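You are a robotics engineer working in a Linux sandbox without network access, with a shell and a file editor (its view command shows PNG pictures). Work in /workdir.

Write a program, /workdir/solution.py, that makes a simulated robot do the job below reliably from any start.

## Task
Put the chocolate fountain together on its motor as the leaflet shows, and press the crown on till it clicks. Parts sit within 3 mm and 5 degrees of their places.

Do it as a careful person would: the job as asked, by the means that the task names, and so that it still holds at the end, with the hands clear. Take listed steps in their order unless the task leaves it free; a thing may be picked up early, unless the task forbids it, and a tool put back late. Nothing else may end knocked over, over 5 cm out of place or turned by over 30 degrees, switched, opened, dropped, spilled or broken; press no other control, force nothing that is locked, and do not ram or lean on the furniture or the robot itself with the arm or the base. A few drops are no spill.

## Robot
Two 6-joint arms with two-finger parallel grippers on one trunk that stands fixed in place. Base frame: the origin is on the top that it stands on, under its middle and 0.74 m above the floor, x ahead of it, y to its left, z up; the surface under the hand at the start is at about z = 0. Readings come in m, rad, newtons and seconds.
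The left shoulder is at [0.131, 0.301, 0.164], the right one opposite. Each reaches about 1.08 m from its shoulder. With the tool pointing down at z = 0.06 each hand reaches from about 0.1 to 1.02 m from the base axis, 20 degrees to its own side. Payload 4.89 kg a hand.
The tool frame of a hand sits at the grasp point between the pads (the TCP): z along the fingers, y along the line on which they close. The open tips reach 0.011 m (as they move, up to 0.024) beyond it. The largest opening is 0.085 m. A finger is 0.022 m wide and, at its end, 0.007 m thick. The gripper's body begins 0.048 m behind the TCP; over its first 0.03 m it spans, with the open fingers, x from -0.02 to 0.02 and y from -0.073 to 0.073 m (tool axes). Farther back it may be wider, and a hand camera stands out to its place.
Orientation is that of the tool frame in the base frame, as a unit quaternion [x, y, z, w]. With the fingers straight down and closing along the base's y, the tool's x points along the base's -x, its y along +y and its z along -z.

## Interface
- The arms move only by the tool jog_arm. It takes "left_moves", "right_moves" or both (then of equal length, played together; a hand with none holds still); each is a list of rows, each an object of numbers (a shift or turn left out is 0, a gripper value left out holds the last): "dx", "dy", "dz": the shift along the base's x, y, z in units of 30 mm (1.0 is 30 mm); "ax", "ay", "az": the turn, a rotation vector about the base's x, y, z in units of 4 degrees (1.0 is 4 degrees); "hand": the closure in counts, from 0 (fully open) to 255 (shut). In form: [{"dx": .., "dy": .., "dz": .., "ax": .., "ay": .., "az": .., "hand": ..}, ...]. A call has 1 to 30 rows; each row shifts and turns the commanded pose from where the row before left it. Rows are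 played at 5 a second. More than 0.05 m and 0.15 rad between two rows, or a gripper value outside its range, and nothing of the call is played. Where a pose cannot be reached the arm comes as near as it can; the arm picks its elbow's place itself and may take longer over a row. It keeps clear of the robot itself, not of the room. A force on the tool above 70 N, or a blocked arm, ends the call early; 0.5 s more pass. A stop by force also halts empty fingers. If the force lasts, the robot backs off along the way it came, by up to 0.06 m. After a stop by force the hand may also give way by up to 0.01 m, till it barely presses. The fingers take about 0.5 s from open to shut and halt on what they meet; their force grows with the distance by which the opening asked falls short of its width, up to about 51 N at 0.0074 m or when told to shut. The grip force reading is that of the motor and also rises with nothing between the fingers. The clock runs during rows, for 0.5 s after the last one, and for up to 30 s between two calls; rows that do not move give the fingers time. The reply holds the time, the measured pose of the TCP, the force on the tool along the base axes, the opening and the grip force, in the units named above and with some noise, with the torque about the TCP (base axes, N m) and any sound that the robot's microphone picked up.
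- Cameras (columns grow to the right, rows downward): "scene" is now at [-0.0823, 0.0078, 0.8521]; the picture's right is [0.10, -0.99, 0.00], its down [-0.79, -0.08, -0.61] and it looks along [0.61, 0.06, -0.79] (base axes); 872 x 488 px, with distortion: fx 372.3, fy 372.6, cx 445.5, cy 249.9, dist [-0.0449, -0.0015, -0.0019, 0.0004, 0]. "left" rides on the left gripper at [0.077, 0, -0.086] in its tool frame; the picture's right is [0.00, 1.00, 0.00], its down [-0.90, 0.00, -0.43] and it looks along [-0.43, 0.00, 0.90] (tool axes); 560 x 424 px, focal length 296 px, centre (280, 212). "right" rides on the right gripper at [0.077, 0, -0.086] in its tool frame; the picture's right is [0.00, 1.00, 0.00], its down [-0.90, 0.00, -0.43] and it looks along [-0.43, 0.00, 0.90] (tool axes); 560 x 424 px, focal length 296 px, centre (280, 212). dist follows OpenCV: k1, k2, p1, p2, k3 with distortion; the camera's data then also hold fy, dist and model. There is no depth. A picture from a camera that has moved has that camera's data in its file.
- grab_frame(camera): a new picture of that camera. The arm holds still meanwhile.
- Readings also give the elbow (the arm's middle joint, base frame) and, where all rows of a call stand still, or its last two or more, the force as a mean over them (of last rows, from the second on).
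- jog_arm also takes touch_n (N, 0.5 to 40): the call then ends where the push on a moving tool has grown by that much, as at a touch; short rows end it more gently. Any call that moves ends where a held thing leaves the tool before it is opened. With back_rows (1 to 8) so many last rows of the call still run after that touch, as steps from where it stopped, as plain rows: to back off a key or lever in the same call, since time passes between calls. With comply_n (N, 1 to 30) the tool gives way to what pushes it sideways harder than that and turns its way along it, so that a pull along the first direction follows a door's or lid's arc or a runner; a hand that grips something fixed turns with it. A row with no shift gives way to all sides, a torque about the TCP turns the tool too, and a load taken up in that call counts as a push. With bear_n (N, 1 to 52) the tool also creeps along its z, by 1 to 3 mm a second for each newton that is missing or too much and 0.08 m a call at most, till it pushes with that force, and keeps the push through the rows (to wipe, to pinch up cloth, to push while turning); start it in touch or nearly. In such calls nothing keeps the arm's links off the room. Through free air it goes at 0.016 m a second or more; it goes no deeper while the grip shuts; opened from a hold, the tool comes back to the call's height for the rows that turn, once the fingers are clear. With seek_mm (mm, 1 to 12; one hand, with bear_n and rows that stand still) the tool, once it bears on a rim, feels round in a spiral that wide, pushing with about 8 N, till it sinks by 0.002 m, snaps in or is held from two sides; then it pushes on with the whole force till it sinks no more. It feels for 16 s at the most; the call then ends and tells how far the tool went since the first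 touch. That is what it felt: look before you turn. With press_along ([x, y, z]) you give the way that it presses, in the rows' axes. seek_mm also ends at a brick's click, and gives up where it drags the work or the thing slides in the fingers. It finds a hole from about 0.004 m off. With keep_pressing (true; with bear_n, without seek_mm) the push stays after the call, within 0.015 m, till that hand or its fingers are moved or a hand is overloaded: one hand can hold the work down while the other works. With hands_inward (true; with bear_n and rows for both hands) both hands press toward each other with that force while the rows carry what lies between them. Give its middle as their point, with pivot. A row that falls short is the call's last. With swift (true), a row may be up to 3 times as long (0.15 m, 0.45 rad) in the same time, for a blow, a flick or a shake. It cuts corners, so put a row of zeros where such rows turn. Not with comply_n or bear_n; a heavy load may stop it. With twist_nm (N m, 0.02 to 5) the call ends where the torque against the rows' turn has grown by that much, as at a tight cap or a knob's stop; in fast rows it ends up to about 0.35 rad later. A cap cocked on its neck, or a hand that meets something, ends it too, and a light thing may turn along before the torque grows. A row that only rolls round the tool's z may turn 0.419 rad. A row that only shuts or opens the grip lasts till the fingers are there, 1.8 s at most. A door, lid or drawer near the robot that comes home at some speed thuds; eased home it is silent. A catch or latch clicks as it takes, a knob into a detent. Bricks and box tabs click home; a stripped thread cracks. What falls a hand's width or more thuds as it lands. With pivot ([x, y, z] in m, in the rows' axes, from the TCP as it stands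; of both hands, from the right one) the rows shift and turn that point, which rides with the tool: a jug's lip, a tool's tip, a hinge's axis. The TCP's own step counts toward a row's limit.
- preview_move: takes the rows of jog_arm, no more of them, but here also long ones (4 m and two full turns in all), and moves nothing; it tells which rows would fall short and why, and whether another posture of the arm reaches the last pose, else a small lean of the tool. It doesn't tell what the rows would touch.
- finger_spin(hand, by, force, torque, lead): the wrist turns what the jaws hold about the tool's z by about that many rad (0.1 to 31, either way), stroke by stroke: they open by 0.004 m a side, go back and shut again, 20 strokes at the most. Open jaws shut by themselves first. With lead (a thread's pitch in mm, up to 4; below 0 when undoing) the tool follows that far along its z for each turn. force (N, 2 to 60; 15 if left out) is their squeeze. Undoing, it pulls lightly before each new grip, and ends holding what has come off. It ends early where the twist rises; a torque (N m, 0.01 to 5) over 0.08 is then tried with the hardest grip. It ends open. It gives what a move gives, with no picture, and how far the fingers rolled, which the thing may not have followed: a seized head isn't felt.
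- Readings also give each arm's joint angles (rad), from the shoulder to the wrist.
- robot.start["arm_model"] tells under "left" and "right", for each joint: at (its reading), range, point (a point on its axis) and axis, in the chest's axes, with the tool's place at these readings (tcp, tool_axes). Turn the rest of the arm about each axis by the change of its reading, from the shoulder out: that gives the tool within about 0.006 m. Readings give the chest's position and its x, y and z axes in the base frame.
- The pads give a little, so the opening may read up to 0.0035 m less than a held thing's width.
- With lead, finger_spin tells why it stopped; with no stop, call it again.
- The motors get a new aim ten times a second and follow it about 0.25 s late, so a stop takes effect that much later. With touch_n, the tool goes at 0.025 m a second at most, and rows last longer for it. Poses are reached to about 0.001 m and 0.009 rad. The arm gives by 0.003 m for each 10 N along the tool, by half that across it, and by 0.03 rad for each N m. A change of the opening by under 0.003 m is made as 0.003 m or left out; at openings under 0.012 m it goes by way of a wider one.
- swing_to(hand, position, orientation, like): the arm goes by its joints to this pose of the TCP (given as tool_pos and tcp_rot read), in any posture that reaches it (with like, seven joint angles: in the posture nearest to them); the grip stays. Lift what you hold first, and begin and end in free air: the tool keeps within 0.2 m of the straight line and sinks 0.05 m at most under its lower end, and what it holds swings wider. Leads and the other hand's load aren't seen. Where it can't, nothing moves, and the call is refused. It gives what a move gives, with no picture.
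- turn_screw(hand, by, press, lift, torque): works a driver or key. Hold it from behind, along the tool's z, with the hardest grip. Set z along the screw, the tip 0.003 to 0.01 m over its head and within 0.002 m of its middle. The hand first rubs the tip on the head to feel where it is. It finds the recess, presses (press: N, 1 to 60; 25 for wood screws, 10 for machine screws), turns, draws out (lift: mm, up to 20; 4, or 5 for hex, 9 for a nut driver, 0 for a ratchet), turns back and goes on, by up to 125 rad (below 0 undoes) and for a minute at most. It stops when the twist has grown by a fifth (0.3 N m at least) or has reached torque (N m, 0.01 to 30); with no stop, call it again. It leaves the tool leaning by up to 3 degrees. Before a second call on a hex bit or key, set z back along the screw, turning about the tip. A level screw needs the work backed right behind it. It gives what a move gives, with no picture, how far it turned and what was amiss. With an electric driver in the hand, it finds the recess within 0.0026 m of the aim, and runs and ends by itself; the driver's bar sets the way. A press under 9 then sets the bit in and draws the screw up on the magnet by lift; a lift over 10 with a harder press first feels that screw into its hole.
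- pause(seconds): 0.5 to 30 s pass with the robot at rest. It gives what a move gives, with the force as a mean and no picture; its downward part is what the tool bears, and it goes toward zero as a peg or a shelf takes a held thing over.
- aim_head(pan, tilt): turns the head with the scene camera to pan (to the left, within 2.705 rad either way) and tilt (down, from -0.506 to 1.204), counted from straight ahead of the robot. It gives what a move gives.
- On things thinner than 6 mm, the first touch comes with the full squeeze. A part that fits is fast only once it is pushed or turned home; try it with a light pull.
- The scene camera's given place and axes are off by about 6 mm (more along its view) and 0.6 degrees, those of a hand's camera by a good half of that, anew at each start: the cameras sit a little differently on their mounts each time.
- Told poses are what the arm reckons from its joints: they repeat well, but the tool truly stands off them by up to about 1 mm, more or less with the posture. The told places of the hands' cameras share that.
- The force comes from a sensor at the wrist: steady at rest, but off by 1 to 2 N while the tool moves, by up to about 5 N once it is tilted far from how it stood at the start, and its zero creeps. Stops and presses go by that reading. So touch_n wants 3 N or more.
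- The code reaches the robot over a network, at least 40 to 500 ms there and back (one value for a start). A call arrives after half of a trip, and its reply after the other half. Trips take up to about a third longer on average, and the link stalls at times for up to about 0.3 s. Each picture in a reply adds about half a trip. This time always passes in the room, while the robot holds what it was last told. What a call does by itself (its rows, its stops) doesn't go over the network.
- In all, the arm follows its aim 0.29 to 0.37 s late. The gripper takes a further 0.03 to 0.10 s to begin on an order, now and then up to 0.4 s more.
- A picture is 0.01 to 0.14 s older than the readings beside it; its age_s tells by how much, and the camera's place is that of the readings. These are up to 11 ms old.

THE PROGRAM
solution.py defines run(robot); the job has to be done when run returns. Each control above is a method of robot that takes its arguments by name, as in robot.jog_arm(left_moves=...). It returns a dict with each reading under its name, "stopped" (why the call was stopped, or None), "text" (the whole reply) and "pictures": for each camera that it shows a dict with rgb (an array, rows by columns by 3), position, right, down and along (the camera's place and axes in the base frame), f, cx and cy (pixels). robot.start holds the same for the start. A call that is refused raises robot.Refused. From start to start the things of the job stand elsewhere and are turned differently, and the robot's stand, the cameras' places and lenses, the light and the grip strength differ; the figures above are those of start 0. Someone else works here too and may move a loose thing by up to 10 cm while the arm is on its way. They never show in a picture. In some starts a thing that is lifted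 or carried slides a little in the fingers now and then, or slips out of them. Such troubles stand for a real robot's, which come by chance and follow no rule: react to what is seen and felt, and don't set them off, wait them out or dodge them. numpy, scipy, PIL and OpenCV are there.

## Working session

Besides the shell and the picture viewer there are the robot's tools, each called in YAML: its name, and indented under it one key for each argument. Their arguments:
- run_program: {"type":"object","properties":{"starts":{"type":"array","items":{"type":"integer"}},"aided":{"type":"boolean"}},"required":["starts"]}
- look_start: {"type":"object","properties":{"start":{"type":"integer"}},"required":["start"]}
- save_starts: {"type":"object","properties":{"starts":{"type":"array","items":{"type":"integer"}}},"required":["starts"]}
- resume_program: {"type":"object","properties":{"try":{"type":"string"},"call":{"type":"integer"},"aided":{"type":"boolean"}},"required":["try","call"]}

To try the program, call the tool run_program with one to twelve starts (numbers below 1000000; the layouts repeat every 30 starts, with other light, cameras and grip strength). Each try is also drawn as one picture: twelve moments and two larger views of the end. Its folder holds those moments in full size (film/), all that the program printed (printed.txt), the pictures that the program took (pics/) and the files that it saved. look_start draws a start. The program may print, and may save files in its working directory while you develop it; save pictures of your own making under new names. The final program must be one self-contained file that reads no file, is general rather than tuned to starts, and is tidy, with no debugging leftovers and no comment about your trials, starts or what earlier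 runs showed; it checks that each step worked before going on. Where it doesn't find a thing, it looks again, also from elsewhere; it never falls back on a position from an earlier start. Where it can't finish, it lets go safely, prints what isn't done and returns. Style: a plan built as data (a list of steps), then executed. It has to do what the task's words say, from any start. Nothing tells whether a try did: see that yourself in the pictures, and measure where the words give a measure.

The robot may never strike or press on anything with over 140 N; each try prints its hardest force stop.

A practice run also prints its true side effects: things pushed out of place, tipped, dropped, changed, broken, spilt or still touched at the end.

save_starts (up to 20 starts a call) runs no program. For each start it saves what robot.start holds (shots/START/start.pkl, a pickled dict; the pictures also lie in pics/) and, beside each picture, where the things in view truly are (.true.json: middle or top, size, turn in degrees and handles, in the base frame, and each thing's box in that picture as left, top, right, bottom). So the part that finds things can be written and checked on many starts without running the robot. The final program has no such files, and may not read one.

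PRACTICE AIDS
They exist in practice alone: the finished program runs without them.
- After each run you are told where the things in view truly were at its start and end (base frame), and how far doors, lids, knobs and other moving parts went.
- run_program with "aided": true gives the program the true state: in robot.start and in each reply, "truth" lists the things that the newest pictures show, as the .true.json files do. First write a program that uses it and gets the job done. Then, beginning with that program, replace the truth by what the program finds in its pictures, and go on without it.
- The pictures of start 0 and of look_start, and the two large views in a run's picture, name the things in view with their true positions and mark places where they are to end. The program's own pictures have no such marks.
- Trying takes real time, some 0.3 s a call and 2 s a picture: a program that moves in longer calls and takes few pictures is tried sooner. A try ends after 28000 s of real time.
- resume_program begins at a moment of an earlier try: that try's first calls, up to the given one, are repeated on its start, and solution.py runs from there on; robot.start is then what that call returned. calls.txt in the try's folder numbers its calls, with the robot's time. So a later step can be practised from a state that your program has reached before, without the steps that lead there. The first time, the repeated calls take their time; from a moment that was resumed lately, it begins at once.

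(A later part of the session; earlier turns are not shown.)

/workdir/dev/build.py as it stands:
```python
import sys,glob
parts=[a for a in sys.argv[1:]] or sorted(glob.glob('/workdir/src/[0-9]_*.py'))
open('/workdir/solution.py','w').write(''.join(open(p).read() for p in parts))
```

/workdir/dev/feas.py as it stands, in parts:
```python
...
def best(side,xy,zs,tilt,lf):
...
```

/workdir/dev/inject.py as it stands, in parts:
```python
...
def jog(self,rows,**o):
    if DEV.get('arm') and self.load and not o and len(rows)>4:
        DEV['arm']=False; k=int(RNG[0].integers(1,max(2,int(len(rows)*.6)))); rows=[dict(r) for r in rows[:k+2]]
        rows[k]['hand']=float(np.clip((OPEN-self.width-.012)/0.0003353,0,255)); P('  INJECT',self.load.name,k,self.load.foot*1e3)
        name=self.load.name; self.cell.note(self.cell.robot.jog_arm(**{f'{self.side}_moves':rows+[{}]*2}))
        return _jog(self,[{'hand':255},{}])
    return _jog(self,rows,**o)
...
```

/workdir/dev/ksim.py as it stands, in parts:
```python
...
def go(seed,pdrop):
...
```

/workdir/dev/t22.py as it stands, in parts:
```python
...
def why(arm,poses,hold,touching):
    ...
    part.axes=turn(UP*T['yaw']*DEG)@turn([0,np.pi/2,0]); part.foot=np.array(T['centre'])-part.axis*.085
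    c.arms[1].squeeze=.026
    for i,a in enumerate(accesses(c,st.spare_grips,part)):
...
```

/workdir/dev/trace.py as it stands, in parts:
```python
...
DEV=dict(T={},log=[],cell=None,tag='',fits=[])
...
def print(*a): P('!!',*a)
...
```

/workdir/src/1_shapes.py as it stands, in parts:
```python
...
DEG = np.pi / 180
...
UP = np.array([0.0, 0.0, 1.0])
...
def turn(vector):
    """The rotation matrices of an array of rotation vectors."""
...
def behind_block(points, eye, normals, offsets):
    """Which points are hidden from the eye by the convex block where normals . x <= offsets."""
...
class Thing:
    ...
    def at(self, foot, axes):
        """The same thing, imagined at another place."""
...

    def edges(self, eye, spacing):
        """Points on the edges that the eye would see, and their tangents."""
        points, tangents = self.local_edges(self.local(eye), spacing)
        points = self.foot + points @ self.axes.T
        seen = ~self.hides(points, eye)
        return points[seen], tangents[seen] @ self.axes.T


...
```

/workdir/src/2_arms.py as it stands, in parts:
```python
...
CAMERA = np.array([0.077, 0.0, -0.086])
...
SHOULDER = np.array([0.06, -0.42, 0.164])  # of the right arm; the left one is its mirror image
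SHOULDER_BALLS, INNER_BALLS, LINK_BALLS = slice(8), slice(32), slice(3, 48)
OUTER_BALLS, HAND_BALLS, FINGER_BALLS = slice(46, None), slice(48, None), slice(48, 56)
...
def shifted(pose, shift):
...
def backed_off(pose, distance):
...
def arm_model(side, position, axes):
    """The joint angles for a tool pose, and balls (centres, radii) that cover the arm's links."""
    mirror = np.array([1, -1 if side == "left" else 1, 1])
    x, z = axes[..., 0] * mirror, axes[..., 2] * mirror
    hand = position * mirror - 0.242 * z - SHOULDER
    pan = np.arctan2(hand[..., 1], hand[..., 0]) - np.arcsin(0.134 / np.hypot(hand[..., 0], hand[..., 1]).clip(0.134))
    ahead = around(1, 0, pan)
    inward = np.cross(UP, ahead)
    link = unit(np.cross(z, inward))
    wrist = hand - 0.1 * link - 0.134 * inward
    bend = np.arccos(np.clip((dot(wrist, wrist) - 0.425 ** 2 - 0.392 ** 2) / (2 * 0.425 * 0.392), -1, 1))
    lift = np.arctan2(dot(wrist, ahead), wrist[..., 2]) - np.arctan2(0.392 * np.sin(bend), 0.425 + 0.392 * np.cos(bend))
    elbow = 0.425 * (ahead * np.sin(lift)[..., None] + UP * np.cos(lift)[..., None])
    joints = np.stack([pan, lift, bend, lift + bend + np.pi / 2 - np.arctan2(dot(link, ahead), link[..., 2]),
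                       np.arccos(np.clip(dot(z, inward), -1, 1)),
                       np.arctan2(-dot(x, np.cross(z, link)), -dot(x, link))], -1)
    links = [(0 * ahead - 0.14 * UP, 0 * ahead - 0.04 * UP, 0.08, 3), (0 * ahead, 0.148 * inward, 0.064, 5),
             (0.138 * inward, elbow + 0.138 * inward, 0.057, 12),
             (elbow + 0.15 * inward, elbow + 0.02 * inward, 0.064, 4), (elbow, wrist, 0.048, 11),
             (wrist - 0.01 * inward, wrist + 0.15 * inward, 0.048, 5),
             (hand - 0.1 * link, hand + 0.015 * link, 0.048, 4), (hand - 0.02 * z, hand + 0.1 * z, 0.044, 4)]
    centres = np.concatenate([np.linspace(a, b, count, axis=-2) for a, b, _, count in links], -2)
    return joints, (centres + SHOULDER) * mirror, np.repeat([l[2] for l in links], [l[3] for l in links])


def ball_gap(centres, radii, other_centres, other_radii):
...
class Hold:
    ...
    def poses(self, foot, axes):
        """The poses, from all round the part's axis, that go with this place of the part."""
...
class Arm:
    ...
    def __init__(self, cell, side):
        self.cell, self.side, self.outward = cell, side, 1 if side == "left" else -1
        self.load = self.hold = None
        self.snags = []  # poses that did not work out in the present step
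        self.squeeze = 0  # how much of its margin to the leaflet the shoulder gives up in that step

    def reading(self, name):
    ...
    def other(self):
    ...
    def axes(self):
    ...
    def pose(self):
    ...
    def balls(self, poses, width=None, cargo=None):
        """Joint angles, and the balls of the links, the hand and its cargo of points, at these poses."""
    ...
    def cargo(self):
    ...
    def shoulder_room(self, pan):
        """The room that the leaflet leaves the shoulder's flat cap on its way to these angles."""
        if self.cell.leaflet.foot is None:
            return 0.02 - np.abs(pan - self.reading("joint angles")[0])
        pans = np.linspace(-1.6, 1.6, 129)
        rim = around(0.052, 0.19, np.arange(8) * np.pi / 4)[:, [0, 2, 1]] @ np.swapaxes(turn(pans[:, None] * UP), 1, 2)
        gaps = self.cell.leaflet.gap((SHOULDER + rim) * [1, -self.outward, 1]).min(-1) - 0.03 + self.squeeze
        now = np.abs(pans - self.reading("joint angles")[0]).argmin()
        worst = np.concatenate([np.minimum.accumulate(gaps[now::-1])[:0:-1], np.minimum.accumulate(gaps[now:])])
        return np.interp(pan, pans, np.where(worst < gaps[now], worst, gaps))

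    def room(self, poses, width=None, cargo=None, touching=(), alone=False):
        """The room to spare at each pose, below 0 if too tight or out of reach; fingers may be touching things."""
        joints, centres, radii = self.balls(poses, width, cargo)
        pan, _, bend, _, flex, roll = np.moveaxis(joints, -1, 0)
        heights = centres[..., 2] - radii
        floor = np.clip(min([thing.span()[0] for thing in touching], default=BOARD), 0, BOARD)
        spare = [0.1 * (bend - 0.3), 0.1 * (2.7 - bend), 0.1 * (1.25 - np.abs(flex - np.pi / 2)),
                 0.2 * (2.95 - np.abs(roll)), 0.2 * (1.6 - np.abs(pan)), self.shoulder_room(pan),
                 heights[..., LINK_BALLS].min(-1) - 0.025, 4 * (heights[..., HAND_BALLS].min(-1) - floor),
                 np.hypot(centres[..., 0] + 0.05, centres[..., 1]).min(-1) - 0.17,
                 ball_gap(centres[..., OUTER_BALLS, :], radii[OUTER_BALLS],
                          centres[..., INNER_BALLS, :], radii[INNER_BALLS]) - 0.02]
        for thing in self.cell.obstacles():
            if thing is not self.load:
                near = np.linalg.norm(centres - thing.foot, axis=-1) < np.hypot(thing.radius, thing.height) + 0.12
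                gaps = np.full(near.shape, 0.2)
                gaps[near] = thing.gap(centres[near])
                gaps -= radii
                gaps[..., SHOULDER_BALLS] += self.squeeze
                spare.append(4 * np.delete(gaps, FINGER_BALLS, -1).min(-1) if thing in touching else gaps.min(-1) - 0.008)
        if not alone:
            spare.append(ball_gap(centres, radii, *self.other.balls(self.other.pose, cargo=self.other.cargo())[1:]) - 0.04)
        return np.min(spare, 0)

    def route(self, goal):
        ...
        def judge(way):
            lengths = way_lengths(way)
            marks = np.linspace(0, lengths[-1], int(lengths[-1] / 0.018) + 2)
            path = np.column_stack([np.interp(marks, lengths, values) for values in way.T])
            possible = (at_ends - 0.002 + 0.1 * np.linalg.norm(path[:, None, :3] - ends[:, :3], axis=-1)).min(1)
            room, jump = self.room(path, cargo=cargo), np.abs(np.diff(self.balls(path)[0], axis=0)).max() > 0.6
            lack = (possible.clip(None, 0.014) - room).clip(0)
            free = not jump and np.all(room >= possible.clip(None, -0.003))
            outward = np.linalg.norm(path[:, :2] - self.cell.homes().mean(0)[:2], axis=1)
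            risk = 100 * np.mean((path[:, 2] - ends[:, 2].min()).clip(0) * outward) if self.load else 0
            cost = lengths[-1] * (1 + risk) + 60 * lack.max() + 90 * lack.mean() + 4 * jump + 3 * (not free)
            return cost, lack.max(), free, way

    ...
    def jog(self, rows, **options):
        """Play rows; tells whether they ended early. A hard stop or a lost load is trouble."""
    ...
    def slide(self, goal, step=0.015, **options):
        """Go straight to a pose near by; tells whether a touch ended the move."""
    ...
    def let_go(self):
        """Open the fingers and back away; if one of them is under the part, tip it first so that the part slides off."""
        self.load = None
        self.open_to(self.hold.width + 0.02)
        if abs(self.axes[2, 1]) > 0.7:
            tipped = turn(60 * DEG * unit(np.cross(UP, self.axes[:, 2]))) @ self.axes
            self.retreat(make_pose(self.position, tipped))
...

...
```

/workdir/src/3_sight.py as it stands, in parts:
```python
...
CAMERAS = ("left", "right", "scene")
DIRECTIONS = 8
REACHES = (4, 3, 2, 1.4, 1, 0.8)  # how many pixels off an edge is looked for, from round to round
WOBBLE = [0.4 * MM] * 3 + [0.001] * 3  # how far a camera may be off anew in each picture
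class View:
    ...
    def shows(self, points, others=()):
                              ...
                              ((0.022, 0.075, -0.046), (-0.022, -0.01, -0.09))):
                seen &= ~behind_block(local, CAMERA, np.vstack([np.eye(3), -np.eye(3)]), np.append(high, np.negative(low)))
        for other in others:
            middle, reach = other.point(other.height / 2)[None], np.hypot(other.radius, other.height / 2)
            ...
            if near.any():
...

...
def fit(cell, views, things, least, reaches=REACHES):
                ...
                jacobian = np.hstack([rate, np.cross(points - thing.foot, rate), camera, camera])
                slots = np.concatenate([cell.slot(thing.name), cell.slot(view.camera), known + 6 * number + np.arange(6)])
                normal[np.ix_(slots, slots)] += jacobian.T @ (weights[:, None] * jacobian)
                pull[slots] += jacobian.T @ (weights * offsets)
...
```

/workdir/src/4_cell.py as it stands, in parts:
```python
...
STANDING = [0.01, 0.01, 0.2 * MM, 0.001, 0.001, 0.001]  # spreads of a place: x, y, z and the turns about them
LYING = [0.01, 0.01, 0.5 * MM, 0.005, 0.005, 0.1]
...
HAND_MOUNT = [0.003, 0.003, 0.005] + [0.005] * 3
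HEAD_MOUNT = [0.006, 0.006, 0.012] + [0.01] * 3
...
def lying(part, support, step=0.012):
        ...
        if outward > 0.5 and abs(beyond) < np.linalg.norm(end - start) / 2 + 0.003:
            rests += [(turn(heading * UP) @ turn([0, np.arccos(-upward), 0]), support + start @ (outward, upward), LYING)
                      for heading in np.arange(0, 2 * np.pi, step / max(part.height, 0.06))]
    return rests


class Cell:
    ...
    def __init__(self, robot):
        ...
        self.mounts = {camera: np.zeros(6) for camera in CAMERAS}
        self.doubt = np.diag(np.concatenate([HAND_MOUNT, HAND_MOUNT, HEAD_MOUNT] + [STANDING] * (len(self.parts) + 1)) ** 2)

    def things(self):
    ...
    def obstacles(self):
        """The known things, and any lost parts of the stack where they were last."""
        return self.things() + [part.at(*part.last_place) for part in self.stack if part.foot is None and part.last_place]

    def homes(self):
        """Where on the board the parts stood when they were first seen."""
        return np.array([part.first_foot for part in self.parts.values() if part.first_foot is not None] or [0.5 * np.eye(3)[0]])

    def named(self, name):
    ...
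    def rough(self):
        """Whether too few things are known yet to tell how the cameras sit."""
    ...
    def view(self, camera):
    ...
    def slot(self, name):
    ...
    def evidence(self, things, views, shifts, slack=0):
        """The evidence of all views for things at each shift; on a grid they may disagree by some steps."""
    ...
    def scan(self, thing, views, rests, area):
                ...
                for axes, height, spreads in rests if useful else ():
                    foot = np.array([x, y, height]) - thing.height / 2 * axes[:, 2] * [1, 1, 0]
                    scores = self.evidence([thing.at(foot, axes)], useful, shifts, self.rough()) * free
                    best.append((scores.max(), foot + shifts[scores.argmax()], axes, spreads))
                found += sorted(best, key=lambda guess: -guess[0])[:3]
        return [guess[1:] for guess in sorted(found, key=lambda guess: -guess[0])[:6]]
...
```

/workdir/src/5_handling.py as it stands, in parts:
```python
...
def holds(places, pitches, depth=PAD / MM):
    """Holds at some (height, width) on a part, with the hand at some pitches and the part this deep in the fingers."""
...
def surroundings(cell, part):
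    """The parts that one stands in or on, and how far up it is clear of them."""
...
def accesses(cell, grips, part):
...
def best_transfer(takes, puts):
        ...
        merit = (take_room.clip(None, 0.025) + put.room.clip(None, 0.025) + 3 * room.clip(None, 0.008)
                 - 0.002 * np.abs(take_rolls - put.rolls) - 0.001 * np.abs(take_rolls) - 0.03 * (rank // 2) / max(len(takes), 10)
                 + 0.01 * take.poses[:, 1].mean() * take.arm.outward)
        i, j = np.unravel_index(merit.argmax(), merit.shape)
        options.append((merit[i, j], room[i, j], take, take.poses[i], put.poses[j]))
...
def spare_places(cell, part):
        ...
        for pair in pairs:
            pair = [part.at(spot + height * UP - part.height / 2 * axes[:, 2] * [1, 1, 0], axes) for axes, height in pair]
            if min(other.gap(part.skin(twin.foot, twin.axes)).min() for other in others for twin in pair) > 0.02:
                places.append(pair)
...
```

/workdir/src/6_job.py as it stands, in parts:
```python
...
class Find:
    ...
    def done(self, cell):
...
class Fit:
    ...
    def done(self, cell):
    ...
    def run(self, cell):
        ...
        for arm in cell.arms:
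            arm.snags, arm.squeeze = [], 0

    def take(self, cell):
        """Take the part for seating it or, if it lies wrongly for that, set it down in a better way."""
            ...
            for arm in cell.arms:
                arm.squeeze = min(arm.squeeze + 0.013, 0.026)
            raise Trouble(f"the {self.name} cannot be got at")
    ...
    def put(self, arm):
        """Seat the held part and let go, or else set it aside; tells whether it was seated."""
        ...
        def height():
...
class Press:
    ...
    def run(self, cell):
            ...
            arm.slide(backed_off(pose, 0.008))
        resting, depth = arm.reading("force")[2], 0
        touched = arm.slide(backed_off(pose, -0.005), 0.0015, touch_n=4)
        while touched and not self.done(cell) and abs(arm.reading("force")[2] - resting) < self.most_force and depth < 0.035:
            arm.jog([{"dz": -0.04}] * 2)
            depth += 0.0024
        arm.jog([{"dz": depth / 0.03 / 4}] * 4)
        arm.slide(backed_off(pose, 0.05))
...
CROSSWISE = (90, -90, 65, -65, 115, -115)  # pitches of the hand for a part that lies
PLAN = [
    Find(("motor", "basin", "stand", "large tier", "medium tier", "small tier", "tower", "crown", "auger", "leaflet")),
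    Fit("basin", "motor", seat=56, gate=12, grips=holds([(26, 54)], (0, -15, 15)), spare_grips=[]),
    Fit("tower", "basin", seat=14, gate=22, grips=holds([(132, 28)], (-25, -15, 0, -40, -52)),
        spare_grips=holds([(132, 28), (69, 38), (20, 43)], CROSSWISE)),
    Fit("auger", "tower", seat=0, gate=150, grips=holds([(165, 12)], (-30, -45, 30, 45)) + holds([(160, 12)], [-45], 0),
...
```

```bash
cd /workdir && python - <<'E'
def sub(f,a,b,n=1):
    s=open(f).read(); assert s.count(a)>=1,(f,a); assert n is None or s.count(a)==n,(f,a,s.count(a)); open(f,'w').write(s.replace(a,b))
sub('src/2_arms.py','''        self.squeeze = 0  # how much of its margin to the leaflet the shoulder gives up in that step
''','''        self.daring = 0  # the share of its margin to the leaflet that the shoulder gives up in that step
''')
sub('src/2_arms.py','''.min(-1) - 0.03 + self.squeeze
''','''.min(-1) - 0.03 * (1 - self.daring)
''')
sub('src/2_arms.py','''+= self.squeeze
''','''+= 0.008 * self.daring
''')
sub('src/2_arms.py','= slice(8), slice(32)','= slice(13), slice(32)')
sub('src/2_arms.py','(0 * ahead, 0.148 * inward, 0.064, 5)','(0 * ahead, 0.13 * inward, 0.064, 5)')
sub('src/6_job.py','arm.snags, arm.squeeze = [], 0','arm.snags, arm.daring = [], 0')
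sub('src/6_job.py','arm.squeeze = min(arm.squeeze + 0.013, 0.026)','arm.daring = min(arm.daring + 0.4, 0.8)')
E
cd dev; export OMP_NUM_THREADS=1 OPENBLAS_NUM_THREADS=1; sed -i 's/squeeze=.026/daring=.8/' t22.py; python t22.py | grep -v '^    \|name'; cat > t26.py <<'E'
from t18 import *
r=go(int(sys.argv[1]),float(sys.argv[2])); c=r.cell; st=next(s for s in PLAN if not s.done(c)); part=c.parts[st.name]
print({t.name:t.foot[:2] for t in c.things()})
for i,a in enumerate(accesses(c,st.spare_grips,part)):
    k=a.room.argmax(); pose=a.poses[k]; close,lift=surroundings(c,part)
    way=[backed_off(pose,d) for d in(-.003,.04,.08)]+[backed_off(shifted(pose,lift*UP),d) for d in (0,.07)]
    if a.room[k]>-.03: print(i//2,a.arm.side,f'{a.room[k]*1e3:.0f}',why(a.arm,np.array(way),a.hold,[part,*close]),pose[:3]*1e3,pose[3:]/DEG)
E
python t26.py 114 0.25
```

```text
0 right -6 leaflet@4 [ 782.95 -536.5    29.59] [150.  -0.  -0.]
1 right -6 handfloor@0 [ 781.16 -539.6    29.28] [-30.  10.  -0.]
6 right -9 leaflet@4 [ 718.   -499.     29.45] [150.  -0.  -0.]
7 right -5 handfloor@0 [ 716.22 -502.08   29.14] [-30.  10.  -0.]
12 right -10 leaflet@4 [ 668.64 -470.5    29.45] [150.  -0.  -0.]
13 right -7 leaflet@4 [ 666.86 -473.58   29.14] [-30.  10.  -0.]
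0 right -15 leaflet@4 [ 537.5  -494.29   29.28] [-148.  -10.   -0.]
1 right -15 leaflet@4 [ 537.5  -494.29   29.28] [32. 10.  0.]
6 right -10 leaflet@4 [ 473.88 -534.01   29.14] [-148.  -10.   -0.]
7 right -10 leaflet@4 [ 473.88 -534.01   29.14] [32. 10.  0.]
12 right -5 handfloor@0 [ 425.54 -564.22   29.14] [-148.  -10.   -0.]
13 right -5 handfloor@0 [ 425.54 -564.22   29.14] [32. 10.  0.]
{'leaflet': array([ 0.21, -0.13]), 'motor': array([ 0.62, -0.1 ]), 'basin': array([ 0.62, -0.1 ]), 'tower': array([ 0.57, -0.19]), 'auger': array([ 0.62, -0.48]), 'large tier': array([0.49, 0.28]), 'medium tier': array([0.66, 0.06]), 'small tier': array([ 0.42, -0.12]), 'crown': array([0.65, 0.27]), 'stand': array([ 0.62, -0.48])}
0 left -19 basin@0 [ 700.89 -180.3    38.84] [-175.02    9.98   -4.56]
0 right -19 basin@0 [ 700.89 -180.3    38.84] [-175.02    9.98   -4.56]
1 left -19 basin@0 [ 700.89 -180.3    38.84] [ 4.98 -9.98  4.56]
1 right -17 leaflet@0 [ 701.13 -183.05   39.08] [ 4.58 -0.    4.54]
4 left -21 handfloor@0 [ 694.67 -188.5    37.27] [179.35 -20.34  19.34]
4 right -25 basin@0 [ 694.53 -186.08   37.91] [-178.01  -10.18   20.18]
5 left -21 handfloor@0 [ 694.67 -188.5    37.27] [ -0.65  20.34 -19.34]
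5 right -21 handfloor@0 [ 694.67 -188.5    37.27] [ -0.65  20.34 -19.34]
6 right -22 basin@0 [ 638.88 -195.48   41.05] [-176.63  -29.93   -4.75]
7 right -22 basin@0 [ 638.88 -195.48   41.05] [ 3.37 29.93  4.75]
10 left -30 leaflet@2 [ 632.51 -195.29   40.35] [176.64 -30.45  17.91]
11 left -30 leaflet@2 [ 632.51 -195.29   40.35] [ -3.36  30.45 -17.91]
11 right -28 basin@0 [ 632.51 -195.29   40.35] [ -3.36  30.45 -17.91]
12 left -29 basin@0 [ 589.88 -194.43   46.  ] [-175.81   -9.98   -4.56]
12 right -22 basin@3 [ 590.12 -199.04   44.32] [-176.63  -29.93   -4.75]
13 left -29 basin@0 [ 589.88 -194.43   46.  ] [4.19 9.98 4.56]
13 right -22 basin@3 [ 590.12 -199.04   44.32] [ 3.37 29.93  4.75]
16 left -20 basin@3 [ 584.04 -198.86   43.65] [176.64 -30.45  17.91]
17 left -20 basin@3 [ 584.04 -198.86   43.65] [ -3.36  30.45 -17.91]
17 right -20 basin@3 [ 584.04 -198.86   43.65] [ -3.36  30.45 -17.91]
```

```bash
cd /workdir && python - <<'E'
def sub(f,a,b,n=1):
    s=open(f).read(); assert s.count(a)>=1,(f,a); assert n is None or s.count(a)==n,(f,a,s.count(a)); open(f,'w').write(s.replace(a,b))
sub('src/6_job.py','spare_grips=holds([(132, 28), (69, 38), (20, 43)], CROSSWISE)),','spare_grips=holds([(132, 28), (69, 38), (20, 43)], CROSSWISE) + holds([(140, 28), (12, 43)], (90, -90), 2)),')
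sub('dev/inject.py','len(rows)*.6','len(rows)*.75')
sub('dev/inject.py',"if DEV.get('arm') and self.load and not o and len(rows)>4:","if DEV.get('arm') and self.load and not o and len(rows)>4 and not DEV.get('off'):")
E
python dev/build.py src/[0-9]_*.py dev/trace.py dev/inject.py; cd dev;  OMP_NUM_THREADS=1 python ksim.py 0.25 114 | tail -22 | cut -c1-150 | head -12
```

```text
!! Trouble in the step 'put the tower on the basin': the tower slipped out of the fingers
== find all things
== put the tower on the basin
!! Trouble in the step 'put the tower on the basin': the tower cannot be got at
== put the tower on the basin
!! Trouble in the step 'put the tower on the basin': the tower cannot be got at
== put the tower on the basin
!! Trouble in the step 'put the tower on the basin': the tower cannot be got at
== put the tower on the basin
!! Trouble in the step 'put the tower on the basin': the tower cannot be got at
== put the tower on the basin
!! Trouble in the step 'put the tower on the basin': the tower cannot be got at
```

run_program:
  starts: [68,88,102,104,105,106]
  aided: true

```text
start 68: the program ran to its end; ended at 903 s after 444 calls; force stops 0; side effects: none; picture: runs/021_start68/film.png
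truly, at the start (base frame, m): fountain motor middle [0.491, -0.019, 0.042], turned 98.0 degrees; fountain basin middle [0.48, -0.218, 0.028], turned 89.0 degrees; fountain tower middle [0.693, -0.15, 0.083], turned -20.0 degrees; fountain auger middle [0.619, -0.33, 0.097], turned 89.0 degrees; large fountain tier middle [0.481, 0.362, 0.026], turned 89.0 degrees; medium fountain tier middle [0.675, 0.349, 0.026], turned -10.0 degrees; small fountain tier middle [0.417, 0.136, 0.026], turned 43.0 degrees; fountain crown middle [0.67, 0.098, 0.022], turned -52.0 degrees; auger stand middle [0.619, -0.33, 0.026], turned 89.0 degrees; grey prep board middle [0.538, 0.031, 0.004], turned 89.0 degrees; fountain leaflet middle [0.214, -0.05, 0.133], turned 85.0 degrees
truly, at the end (base frame, m): fountain motor middle [0.491, -0.019, 0.042], turned 98.0 degrees; fountain basin middle [0.491, -0.018, 0.084], turned 110.0 degrees; fountain tower middle [0.491, -0.018, 0.153], turned -16.0 degrees; fountain auger middle [0.492, -0.018, 0.163], turned -27.0 degrees; large fountain tier middle [0.49, -0.018, 0.133], turned 49.0 degrees; medium fountain tier middle [0.491, -0.018, 0.163], turned -49.0 degrees; small fountain tier middle [0.491, -0.018, 0.191], turned 19.0 degrees; fountain crown middle [0.491, -0.018, 0.23], turned -65.0 degrees; auger stand middle [0.619, -0.33, 0.026], turned 89.0 degrees

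start 88: the program ran to its end; ended at 583 s after 189 calls; force stops 0; side effects: choc auger on the floor; picture: runs/021_start88/film.png
truly, at the start (base frame, m): fountain motor middle [0.599, 0.1, 0.042], turned 128.0 degrees; fountain basin middle [0.486, -0.125, 0.028], turned -92.0 degrees; fountain tower middle [0.52, -0.266, 0.083], turned 132.0 degrees; fountain auger middle [0.611, -0.271, 0.097], turned 89.0 degrees; large fountain tier middle [0.533, 0.461, 0.026], turned 174.0 degrees; medium fountain tier middle [0.636, 0.287, 0.026], turned 8.0 degrees; small fountain tier middle [0.425, 0.162, 0.026], turned 91.0 degrees; fountain crown middle [0.661, 0.484, 0.022], turned -20.0 degrees; fountain leaflet middle [0.192, -0.124, 0.133], turned 84.0 degrees; grey prep board middle [0.532, 0.09, 0.004], turned 89.0 degrees; auger stand middle [0.611, -0.271, 0.026], turned 89.0 degrees
truly, at the end (base frame, m): fountain motor middle [0.599, 0.1, 0.042], turned 128.0 degrees; fountain basin middle [0.599, 0.1, 0.084], turned -72.0 degrees; fountain tower middle [0.598, 0.1, 0.153], turned 161.0 degrees; large fountain tier middle [0.533, 0.461, 0.026], turned 174.0 degrees; medium fountain tier middle [0.636, 0.287, 0.026], turned 8.0 degrees; small fountain tier middle [0.425, 0.162, 0.026], turned 91.0 degrees; fountain leaflet middle [0.192, -0.124, 0.133], turned 84.0 degrees; auger stand middle [0.611, -0.271, 0.026], turned 89.0 degrees

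start 102: the program ran to its end; ended at 803 s after 385 calls; force stops 0; side effects: none; picture: runs/021_start102/film.png
truly, at the start (base frame, m): fountain motor middle [0.528, -0.076, 0.042], turned 152.0 degrees; fountain basin middle [0.483, -0.267, 0.028], turned 90.0 degrees; fountain tower middle [0.624, 0.07, 0.083], turned -8.0 degrees; fountain auger middle [0.622, -0.378, 0.097], turned 90.0 degrees; large fountain tier middle [0.483, 0.313, 0.026], turned 90.0 degrees; medium fountain tier middle [0.64, 0.242, 0.026], turned -5.0 degrees; small fountain tier middle [0.467, 0.094, 0.026], turned -4.0 degrees; fountain crown middle [0.585, 0.369, 0.022], turned -171.0 degrees; grey prep board middle [0.54, -0.017, 0.004], turned 90.0 degrees; auger stand middle [0.622, -0.378, 0.026], turned 90.0 degrees; fountain leaflet middle [0.23, -0.164, 0.133], turned 86.0 degrees
truly, at the end (base frame, m): fountain motor middle [0.528, -0.076, 0.042], turned 152.0 degrees; fountain basin middle [0.528, -0.076, 0.084], turned 110.0 degrees; fountain tower middle [0.528, -0.075, 0.153], turned 70.0 degrees; fountain auger middle [0.528, -0.076, 0.163], turned 117.0 degrees; large fountain tier middle [0.529, -0.075, 0.133], turned 44.0 degrees; medium fountain tier middle [0.528, -0.076, 0.163], turned -34.0 degrees; small fountain tier middle [0.528, -0.075, 0.191], turned -22.0 degrees; fountain crown middle [0.528, -0.075, 0.23], turned 173.0 degrees; fountain leaflet middle [0.23, -0.164, 0.133], turned 86.0 degrees

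start 104: the program ran to its end; ended at 897 s after 397 calls; force stops 0; side effects: none; picture: runs/021_start104/film.png
truly, at the start (base frame, m): fountain motor middle [0.488, -0.019, 0.042], turned -106.0 degrees; fountain basin middle [0.485, -0.203, 0.028], turned 90.0 degrees; fountain tower middle [0.673, -0.174, 0.083], turned -116.0 degrees; fountain auger middle [0.624, -0.314, 0.097], turned 90.0 degrees; large fountain tier middle [0.483, 0.457, 0.026], turned 15.0 degrees; medium fountain tier middle [0.679, 0.116, 0.026], turned -86.0 degrees; small fountain tier middle [0.381, 0.219, 0.026], turned 74.0 degrees; fountain crown middle [0.682, 0.326, 0.022], turned -160.0 degrees; grey prep board middle [0.54, 0.047, 0.004], turned 90.0 degrees; fountain leaflet middle [0.187, -0.053, 0.133], turned 90.0 degrees
truly, at the end (base frame, m): fountain motor middle [0.488, -0.019, 0.042], turned -106.0 degrees; fountain basin middle [0.488, -0.018, 0.084], turned 103.0 degrees; fountain tower middle [0.488, -0.018, 0.153], turned -119.0 degrees; fountain auger middle [0.488, -0.017, 0.163], turned 24.0 degrees; large fountain tier middle [0.487, -0.018, 0.133], turned -48.0 degrees; medium fountain tier middle [0.488, -0.018, 0.163], turned -107.0 degrees; small fountain tier middle [0.487, -0.018, 0.191], turned 43.0 degrees; fountain crown middle [0.488, -0.018, 0.23], turned 153.0 degrees

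start 105: the program ran to its end; ended at 621 s after 348 calls; force stops 0; side effects: none; picture: runs/021_start105/film.png
truly, at the start (base frame, m): fountain motor middle [0.658, -0.022, 0.042], turned -86.0 degrees; fountain basin middle [0.483, -0.28, 0.028], turned 90.0 degrees; fountain tower middle [0.612, -0.218, 0.083], turned -12.0 degrees; fountain auger middle [0.622, -0.391, 0.097], turned 90.0 degrees; large fountain tier middle [0.483, 0.3, 0.026], turned 90.0 degrees; medium fountain tier middle [0.668, 0.159, 0.026], turned 103.0 degrees; small fountain tier middle [0.381, 0.14, 0.026], turned -108.0 degrees; fountain crown middle [0.619, 0.341, 0.022], turned -148.0 degrees; auger stand middle [0.622, -0.391, 0.026], turned 90.0 degrees; grey prep board middle [0.54, -0.03, 0.004], turned 90.0 degrees; fountain leaflet middle [0.238, -0.182, 0.133], turned 86.0 degrees
truly, at the end (base frame, m): fountain motor middle [0.658, -0.022, 0.042], turned -86.0 degrees; fountain basin middle [0.659, -0.023, 0.084], turned 98.0 degrees; fountain tower middle [0.659, -0.023, 0.153], turned 3.0 degrees; fountain auger middle [0.66, -0.022, 0.163], turned 71.0 degrees; large fountain tier middle [0.659, -0.023, 0.133], turned 49.0 degrees; medium fountain tier middle [0.659, -0.023, 0.163], turned 94.0 degrees; small fountain tier middle [0.66, -0.023, 0.191], turned -118.0 degrees; fountain crown middle [0.659, -0.023, 0.23], turned -165.0 degrees; auger stand middle [0.622, -0.391, 0.026], turned 90.0 degrees; fountain leaflet middle [0.238, -0.182, 0.133], turned 86.0 degrees; grey prep board middle [0.54, -0.03, 0.004], turned 90.0 degrees

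start 106: the program ran to its end; ended at 862 s after 278 calls; force stops 0; side effects: choc auger on the floor; picture: runs/021_start106/film.png
truly, at the start (base frame, m): fountain motor middle [0.477, 0.001, 0.042], turned -168.0 degrees; fountain basin middle [0.485, -0.2, 0.028], turned 90.0 degrees; fountain tower middle [0.637, 0.006, 0.083], turned -144.0 degrees; fountain auger middle [0.625, -0.31, 0.097], turned 90.0 degrees; large fountain tier middle [0.474, 0.466, 0.026], turned -21.0 degrees; medium fountain tier middle [0.653, 0.308, 0.026], turned 66.0 degrees; small fountain tier middle [0.406, 0.192, 0.026], turned -178.0 degrees; fountain crown middle [0.699, 0.416, 0.022], turned 1.0 degrees; grey prep board middle [0.54, 0.05, 0.004], turned 90.0 degrees; auger stand middle [0.625, -0.31, 0.026], turned 90.0 degrees; fountain leaflet middle [0.214, -0.105, 0.133], turned 85.0 degrees
truly, at the end (base frame, m): fountain motor middle [0.477, 0.001, 0.042], turned -168.0 degrees; fountain basin middle [0.477, 0.0, 0.084], turned 113.0 degrees; fountain tower middle [0.476, 0.001, 0.153], turned -137.0 degrees; large fountain tier middle [0.474, 0.466, 0.026], turned -21.0 degrees; medium fountain tier middle [0.653, 0.308, 0.026], turned 66.0 degrees; small fountain tier middle [0.406, 0.192, 0.026], turned -178.0 degrees; fountain leaflet middle [0.214, -0.105, 0.133], turned 85.0 degrees
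```

```bash
cd /workdir; for s in 68 88 102 104 105 106; do echo "#### $s"; grep -E "INJECT|!!|heard|set_down|END|MOVED|axis \[.*[0-9]\]" runs/021_start$s/trace.txt | grep -v "slipped\|grasp.*100\.\|Not done" | cut -c1-130 | uniq -f1 | head -24; done
```

```text
#### 68
  121   INJECT tower 7 [ 694.6 -149.4   36.9]
  171   grasp left tower [ 71.6 -10.4 -29. ] axis [-34.5 -93.6  -7.3]
  190   set_down left [ 675.4 -128.9    8. ] axis [  0.   0. 100.]
  315   INJECT auger 2 [ 618.5 -328.6   63.9]
  366   grasp left auger [-105.8   10.5   -0.1] axis [-27.2 -96.2   0.3]
  382   set_down left [651.2 -47.4  17. ] axis [ 28.4 -95.9   0. ]
  459   set_down left [ 669.3 -213.7   17. ] axis [ 7.1 99.7  0. ]
  519   grasp left auger [86.7  1.2 44.9] axis [ 6.5 99.8  0.2]
  590   MOVED large fountain tier [0.482, 0.359, 0.026] [0.486, 0.346, 0.026] 0
  594   MOVED large fountain tier [0.486, 0.346, 0.026] [0.501, 0.296, 0.026] 0
  594 !! Trouble in the step 'put the large tier on the tower': the large tier is not where it was
  794   INJECT crown 2 [671.8  98.8  36.8]
  893   heard snap
  902 !! The fountain is together and its crown has clicked.
  902 END cpu 214 128 pictures
#### 88
  126   INJECT tower 7 [ 523.1 -266.5   37.2]
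  252   INJECT auger 7 [ 611.3 -270.9   63.9]
  258   heard thud, thud
  439 !! Trouble in the step 'find all things': not found: auger
  582 !! Trouble in the step 'put the auger on the tower': the auger cannot be got at
  582 END cpu 760 70 pictures
#### 102
  114   INJECT tower 9 [625.7  69.3  39. ]
  119   heard thud
  266   grasp left tower [-82.8  -0.  -25.1] axis [-12.5  99.2  -0.1]
  273 !! Trouble in the step 'put the tower on the basin': the tower is not where it was
  316   grasp left tower [-84.   10.4 -29. ] axis [-13.6  98.8  -7.5]
  329   set_down left [614.1  58.9   8. ] axis [  0.   0. 100.]
  449   INJECT auger 9 [ 621.2 -376.8   64.2]
  453   heard thud
  704   INJECT crown 2 [586.9 369.   37.3]
  793   heard snap
  803 !! The fountain is together and its crown has clicked.
  803 END cpu 368 119 pictures
#### 104
  207   INJECT tower 3 [ 673.4 -173.9   38.3]
  339   INJECT auger 2 [ 621.2 -312.3   63.5]
  395   grasp left auger [-74.4   3.6  -0.1] axis [-26.9  96.3  -0.2]
  413   set_down left [569.6 112.2  17. ] axis [-41.6  90.9   0. ]
  485   grasp left auger [114.1  -0.9  44.7] axis [-41.4  91.    0.5]
  767   INJECT crown 18 [684.1 326.3  37. ]
  774   heard thud
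  884   heard snap
  896 !! The fountain is together and its crown has clicked.
  896 END cpu 162 110 pictures
#### 105
  167   INJECT tower 3 [ 611.2 -217.2   37.6]
  266   INJECT auger 17 [ 621.4 -390.1   64.1]
  272   heard thud
  516   INJECT crown 9 [620.4 341.2  37. ]
  612   heard snap
  621 !! The fountain is together and its crown has clicked.
  621 END cpu 136 105 pictures
#### 106
   74   MOVED fountain basin [0.485, -0.2, 0.028] [0.475, -0.256, 0.028] 0
   74 !! Trouble in the step 'put the basin on the motor': the basin is not where it was
  251   INJECT tower 3 [636.1   7.   37.6]
  255   heard thud
  454   INJECT auger 7 [ 623.  -308.9   64.8]
  460   heard thud
  650 !! Trouble in the step 'find all things': not found: auger
  861 END cpu 1036 102 pictures
```

```bash
cd /workdir && python dev/build.py && awk 'length>120{print FILENAME":"FNR": "length}' src/*.py; python -m pyflakes solution.py 2>&1 | head; python - <<'E'
import re,collections,ast
s=open('/workdir/solution.py').read()
names=collections.Counter(re.findall(r'[A-Za-z_]\w*',s))
t=ast.parse(s)
defs={n.name for n in ast.walk(t) if isinstance(n,(ast.FunctionDef,ast.ClassDef))}|{x.id for n in t.body if isinstance(n,ast.Assign) for x in ast.walk(n.targets[0]) if isinstance(x,ast.Name)}|{n.attr for n in ast.walk(t) if isinstance(n,ast.Attribute) and isinstance(n.ctx,ast.Store)}
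print([d for d in defs if names[d]<2])
E
sed -n 60,80p src/2_arms.py
```

```text
src/2_arms.py:199: 122
src/2_arms.py:201: 123
src/2_arms.py:306: 121
src/3_sight.py:67: 123
src/3_sight.py:168: 122
src/4_cell.py:29: 121
src/4_cell.py:45: 124
src/4_cell.py:52: 122
src/4_cell.py:56: 129
src/5_handling.py:75: 129
src/5_handling.py:125: 122
src/6_job.py:287: 125
python3.13: No module named pyflakes
[]
    pan = np.arctan2(hand[..., 1], hand[..., 0]) - np.arcsin(0.134 / np.hypot(hand[..., 0], hand[..., 1]).clip(0.134))
    ahead = around(1, 0, pan)
    inward = np.cross(UP, ahead)
    link = unit(np.cross(z, inward))
    wrist = hand - 0.1 * link - 0.134 * inward
    bend = np.arccos(np.clip((dot(wrist, wrist) - 0.425 ** 2 - 0.392 ** 2) / (2 * 0.425 * 0.392), -1, 1))
    lift = np.arctan2(dot(wrist, ahead), wrist[..., 2]) - np.arctan2(0.392 * np.sin(bend), 0.425 + 0.392 * np.cos(bend))
    elbow = 0.425 * (ahead * np.sin(lift)[..., None] + UP * np.cos(lift)[..., None])
    joints = np.stack([pan, lift, bend, lift + bend + np.pi / 2 - np.arctan2(dot(link, ahead), link[..., 2]),
                       np.arccos(np.clip(dot(z, inward), -1, 1)),
                       np.arctan2(-dot(x, np.cross(z, link)), -dot(x, link))], -1)
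    links = [(0 * ahead - 0.14 * UP, 0 * ahead - 0.04 * UP, 0.08, 3), (0 * ahead, 0.13 * inward, 0.064, 5),
             (0.138 * inward, elbow + 0.138 * inward, 0.057, 12),
             (elbow + 0.15 * inward, elbow + 0.02 * inward, 0.064, 4), (elbow, wrist, 0.048, 11),
             (wrist - 0.01 * inward, wrist + 0.15 * inward, 0.048, 5),
             (hand - 0.1 * link, hand + 0.015 * link, 0.048, 4), (hand - 0.02 * z, hand + 0.1 * z, 0.044, 4)]
    centres = np.concatenate([np.linspace(a, b, count, axis=-2) for a, b, _, count in links], -2)
    return joints, (centres + SHOULDER) * mirror, np.repeat([l[2] for l in links], [l[3] for l in links])


def ball_gap(centres, radii, other_centres, other_radii):
```

```bash
cd /workdir && python - <<'E'
def sub(f,a,b,n=1):
    s=open(f).read(); assert s.count(a)>=1,(f,a); assert n is None or s.count(a)==n,(f,a,s.count(a)); open(f,'w').write(s.replace(a,b))
f='src/2_arms.py'
sub(f,'''    centres = np.concatenate([np.linspace(a, b, count, axis=-2) for a, b, _, count in links], -2)
    return joints, (centres + SHOULDER) * mirror, np.repeat([l[2] for l in links], [l[3] for l in links])
''','''    centres = np.concatenate([np.linspace(start, end, count, axis=-2) for start, end, _, count in links], -2)
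    radii = np.concatenate([np.full(count, radius) for _, _, radius, count in links])
    return joints, (centres + SHOULDER) * mirror, radii
''')
sub(f,'''                spare.append(4 * np.delete(gaps, FINGER_BALLS, -1).min(-1) if thing in touching else gaps.min(-1) - 0.008)
        if not alone:
            spare.append(ball_gap(centres, radii, *self.other.balls(self.other.pose, cargo=self.other.cargo())[1:]) - 0.04)
''','''                if thing in touching:
                    spare.append(4 * np.delete(gaps, FINGER_BALLS, -1).min(-1))
                else:
                    spare.append(gaps.min(-1) - 0.008)
        if not alone:
            other_balls = self.other.balls(self.other.pose, cargo=self.other.cargo())[1:]
            spare.append(ball_gap(centres, radii, *other_balls) - 0.04)
''')
sub(f,'''"""Open the fingers and back away; if one of them is under the part, tip it first so that the part slides off."""''','''"""Open the fingers and back away; a finger under the part is tipped first, so that the part slides off."""''')
f='src/3_sight.py'
sub(f,'''                seen &= ~behind_block(local, CAMERA, np.vstack([np.eye(3), -np.eye(3)]), np.append(high, np.negative(low)))
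''','''                seen &= ~behind_block(local, CAMERA, BOX_NORMALS, np.append(high, np.negative(low)))
''')
sub(f,'''DIRECTIONS = 8
''','''DIRECTIONS = 8  # how many directions of edges are told apart in a search
BOX_NORMALS = np.vstack([np.eye(3), -np.eye(3)])
''')
sub(f,'''                slots = np.concatenate([cell.slot(thing.name), cell.slot(view.camera), known + 6 * number + np.arange(6)])
''','''                slots = np.hstack([cell.slot(thing.name), cell.slot(view.camera), known + 6 * number + np.arange(6)])
''')
f='src/4_cell.py'
sub(f,'''            rests += [(turn(heading * UP) @ turn([0, np.arccos(-upward), 0]), support + start @ (outward, upward), LYING)
''','''            tipped, height = turn([0, np.arccos(-upward), 0]), support + start @ (outward, upward)
            rests += [(turn(heading * UP) @ tipped, height, LYING)
''')
sub(f,'''        self.doubt = np.diag(np.concatenate([HAND_MOUNT, HAND_MOUNT, HEAD_MOUNT] + [STANDING] * (len(self.parts) + 1)) ** 2)
''','''        self.doubt = np.diag(np.square(HAND_MOUNT * 2 + HEAD_MOUNT + STANDING * (len(self.parts) + 1)))
''')
sub(f,'''        return self.things() + [part.at(*part.last_place) for part in self.stack if part.foot is None and part.last_place]
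''','''        lost = [part for part in self.stack if part.foot is None and part.last_place]
        return self.things() + [part.at(*part.last_place) for part in lost]
''')
sub(f,'''        return np.array([part.first_foot for part in self.parts.values() if part.first_foot is not None] or [0.5 * np.eye(3)[0]])
''','''        return np.array([part.first_foot for part in self.parts.values() if part.first_foot is not None])
''')
f='src/5_handling.py'
sub(f,'''                 - 0.002 * np.abs(take_rolls - put.rolls) - 0.001 * np.abs(take_rolls) - 0.03 * (rank // 2) / max(len(takes), 10)
                 + 0.01 * take.poses[:, 1].mean() * take.arm.outward)
''','''                 - 0.002 * np.abs(take_rolls - put.rolls) - 0.001 * np.abs(take_rolls)
                 - 0.03 * (rank // 2) / max(len(takes), 10) + 0.01 * take.poses[:, 1].mean() * take.arm.outward)
''')
sub(f,'''            pair = [part.at(spot + height * UP - part.height / 2 * axes[:, 2] * [1, 1, 0], axes) for axes, height in pair]
''','''            pair = [part.over(spot, axes, height) for axes, height in pair]
''')
sub('src/1_shapes.py','''    def edges(self, eye, spacing):
''','''    def over(self, spot, axes, height):
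        """The same thing, imagined with its middle over a spot and its foot at this height."""
        return self.at(np.append(spot[:2] - self.height / 2 * axes[:2, 2], height), axes)

    def edges(self, eye, spacing):
''')
sub('src/4_cell.py','''                    foot = np.array([x, y, height]) - thing.height / 2 * axes[:, 2] * [1, 1, 0]
                    scores = self.evidence([thing.at(foot, axes)], useful, shifts, self.rough()) * free
                    best.append((scores.max(), foot + shifts[scores.argmax()], axes, spreads))
''','''                    twin = thing.over(np.array([x, y]), axes, height)
                    scores = self.evidence([twin], useful, shifts, self.rough()) * free
                    best.append((scores.max(), twin.foot + shifts[scores.argmax()], axes, spreads))
''')
sub('src/2_arms.py','''            outward = np.linalg.norm(path[:, :2] - self.cell.homes().mean(0)[:2], axis=1)
            risk = 100 * np.mean((path[:, 2] - ends[:, 2].min()).clip(0) * outward) if self.load else 0
            cost = lengths[-1] * (1 + risk) + 60 * lack.max() + 90 * lack.mean() + 4 * jump + 3 * (not free)
''','''            cost = lengths[-1] + 60 * lack.max() + 90 * lack.mean() + 4 * jump + 3 * (not free)
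            if self.load:
                outward = np.linalg.norm(path[:, :2] - self.cell.homes().mean(0)[:2], axis=1)
                cost += 100 * lengths[-1] * np.mean((path[:, 2] - ends[:, 2].min()).clip(0) * outward)
''')
sub('src/6_job.py','''        resting, depth = arm.reading("force")[2], 0
        touched = arm.slide(backed_off(pose, -0.005), 0.0015, touch_n=4)
        while touched and not self.done(cell) and abs(arm.reading("force")[2] - resting) < self.most_force and depth < 0.035:
            arm.jog([{"dz": -0.04}] * 2)
            depth += 0.0024
''','''        resting, force, depth = arm.reading("force")[2], 0, 0
        touched = arm.slide(backed_off(pose, -0.005), 0.0015, touch_n=4)
        while touched and not self.done(cell) and force < self.most_force and depth < 0.035:
            arm.jog([{"dz": -0.04}] * 2)
            force, depth = abs(arm.reading("force")[2] - resting), depth + 0.0024
''')
E
python dev/build.py; awk 'length>120{print FILENAME":"FNR": "length}' src/*.py; python dev/build.py src/[0-9]_*.py dev/trace.py; cd dev; export OMP_NUM_THREADS=1 OPENBLAS_NUM_THREADS=1; (timeout 500 python ksim.py 0 0 14 > /tmp/k1.txt & timeout 500 python ksim.py 0 15 29 > /tmp/k2.txt; wait); cut -c1-100 /tmp/k1.txt /tmp/k2.txt; python t12.py 017_start94 | tail -1
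```

```text
failed 0 of 15 {'basin': '0.080 0.000', 'tower': '0.097 0.009', 'auger': '0.131 0.000', 'large tier'
failed 0 of 15 {'basin': '0.084 0.000', 'tower': '0.088 0.008', 'auger': '0.129 0.003', 'large tier'
/017_start94 7 42s motor 0.62 basin 0.59 stand 0.67 large 0.40 MISS mediu 0.47 small 0.62 tower 0.49 crown 0.71 auger 0.42 leafl 0.82 large 0.68
```

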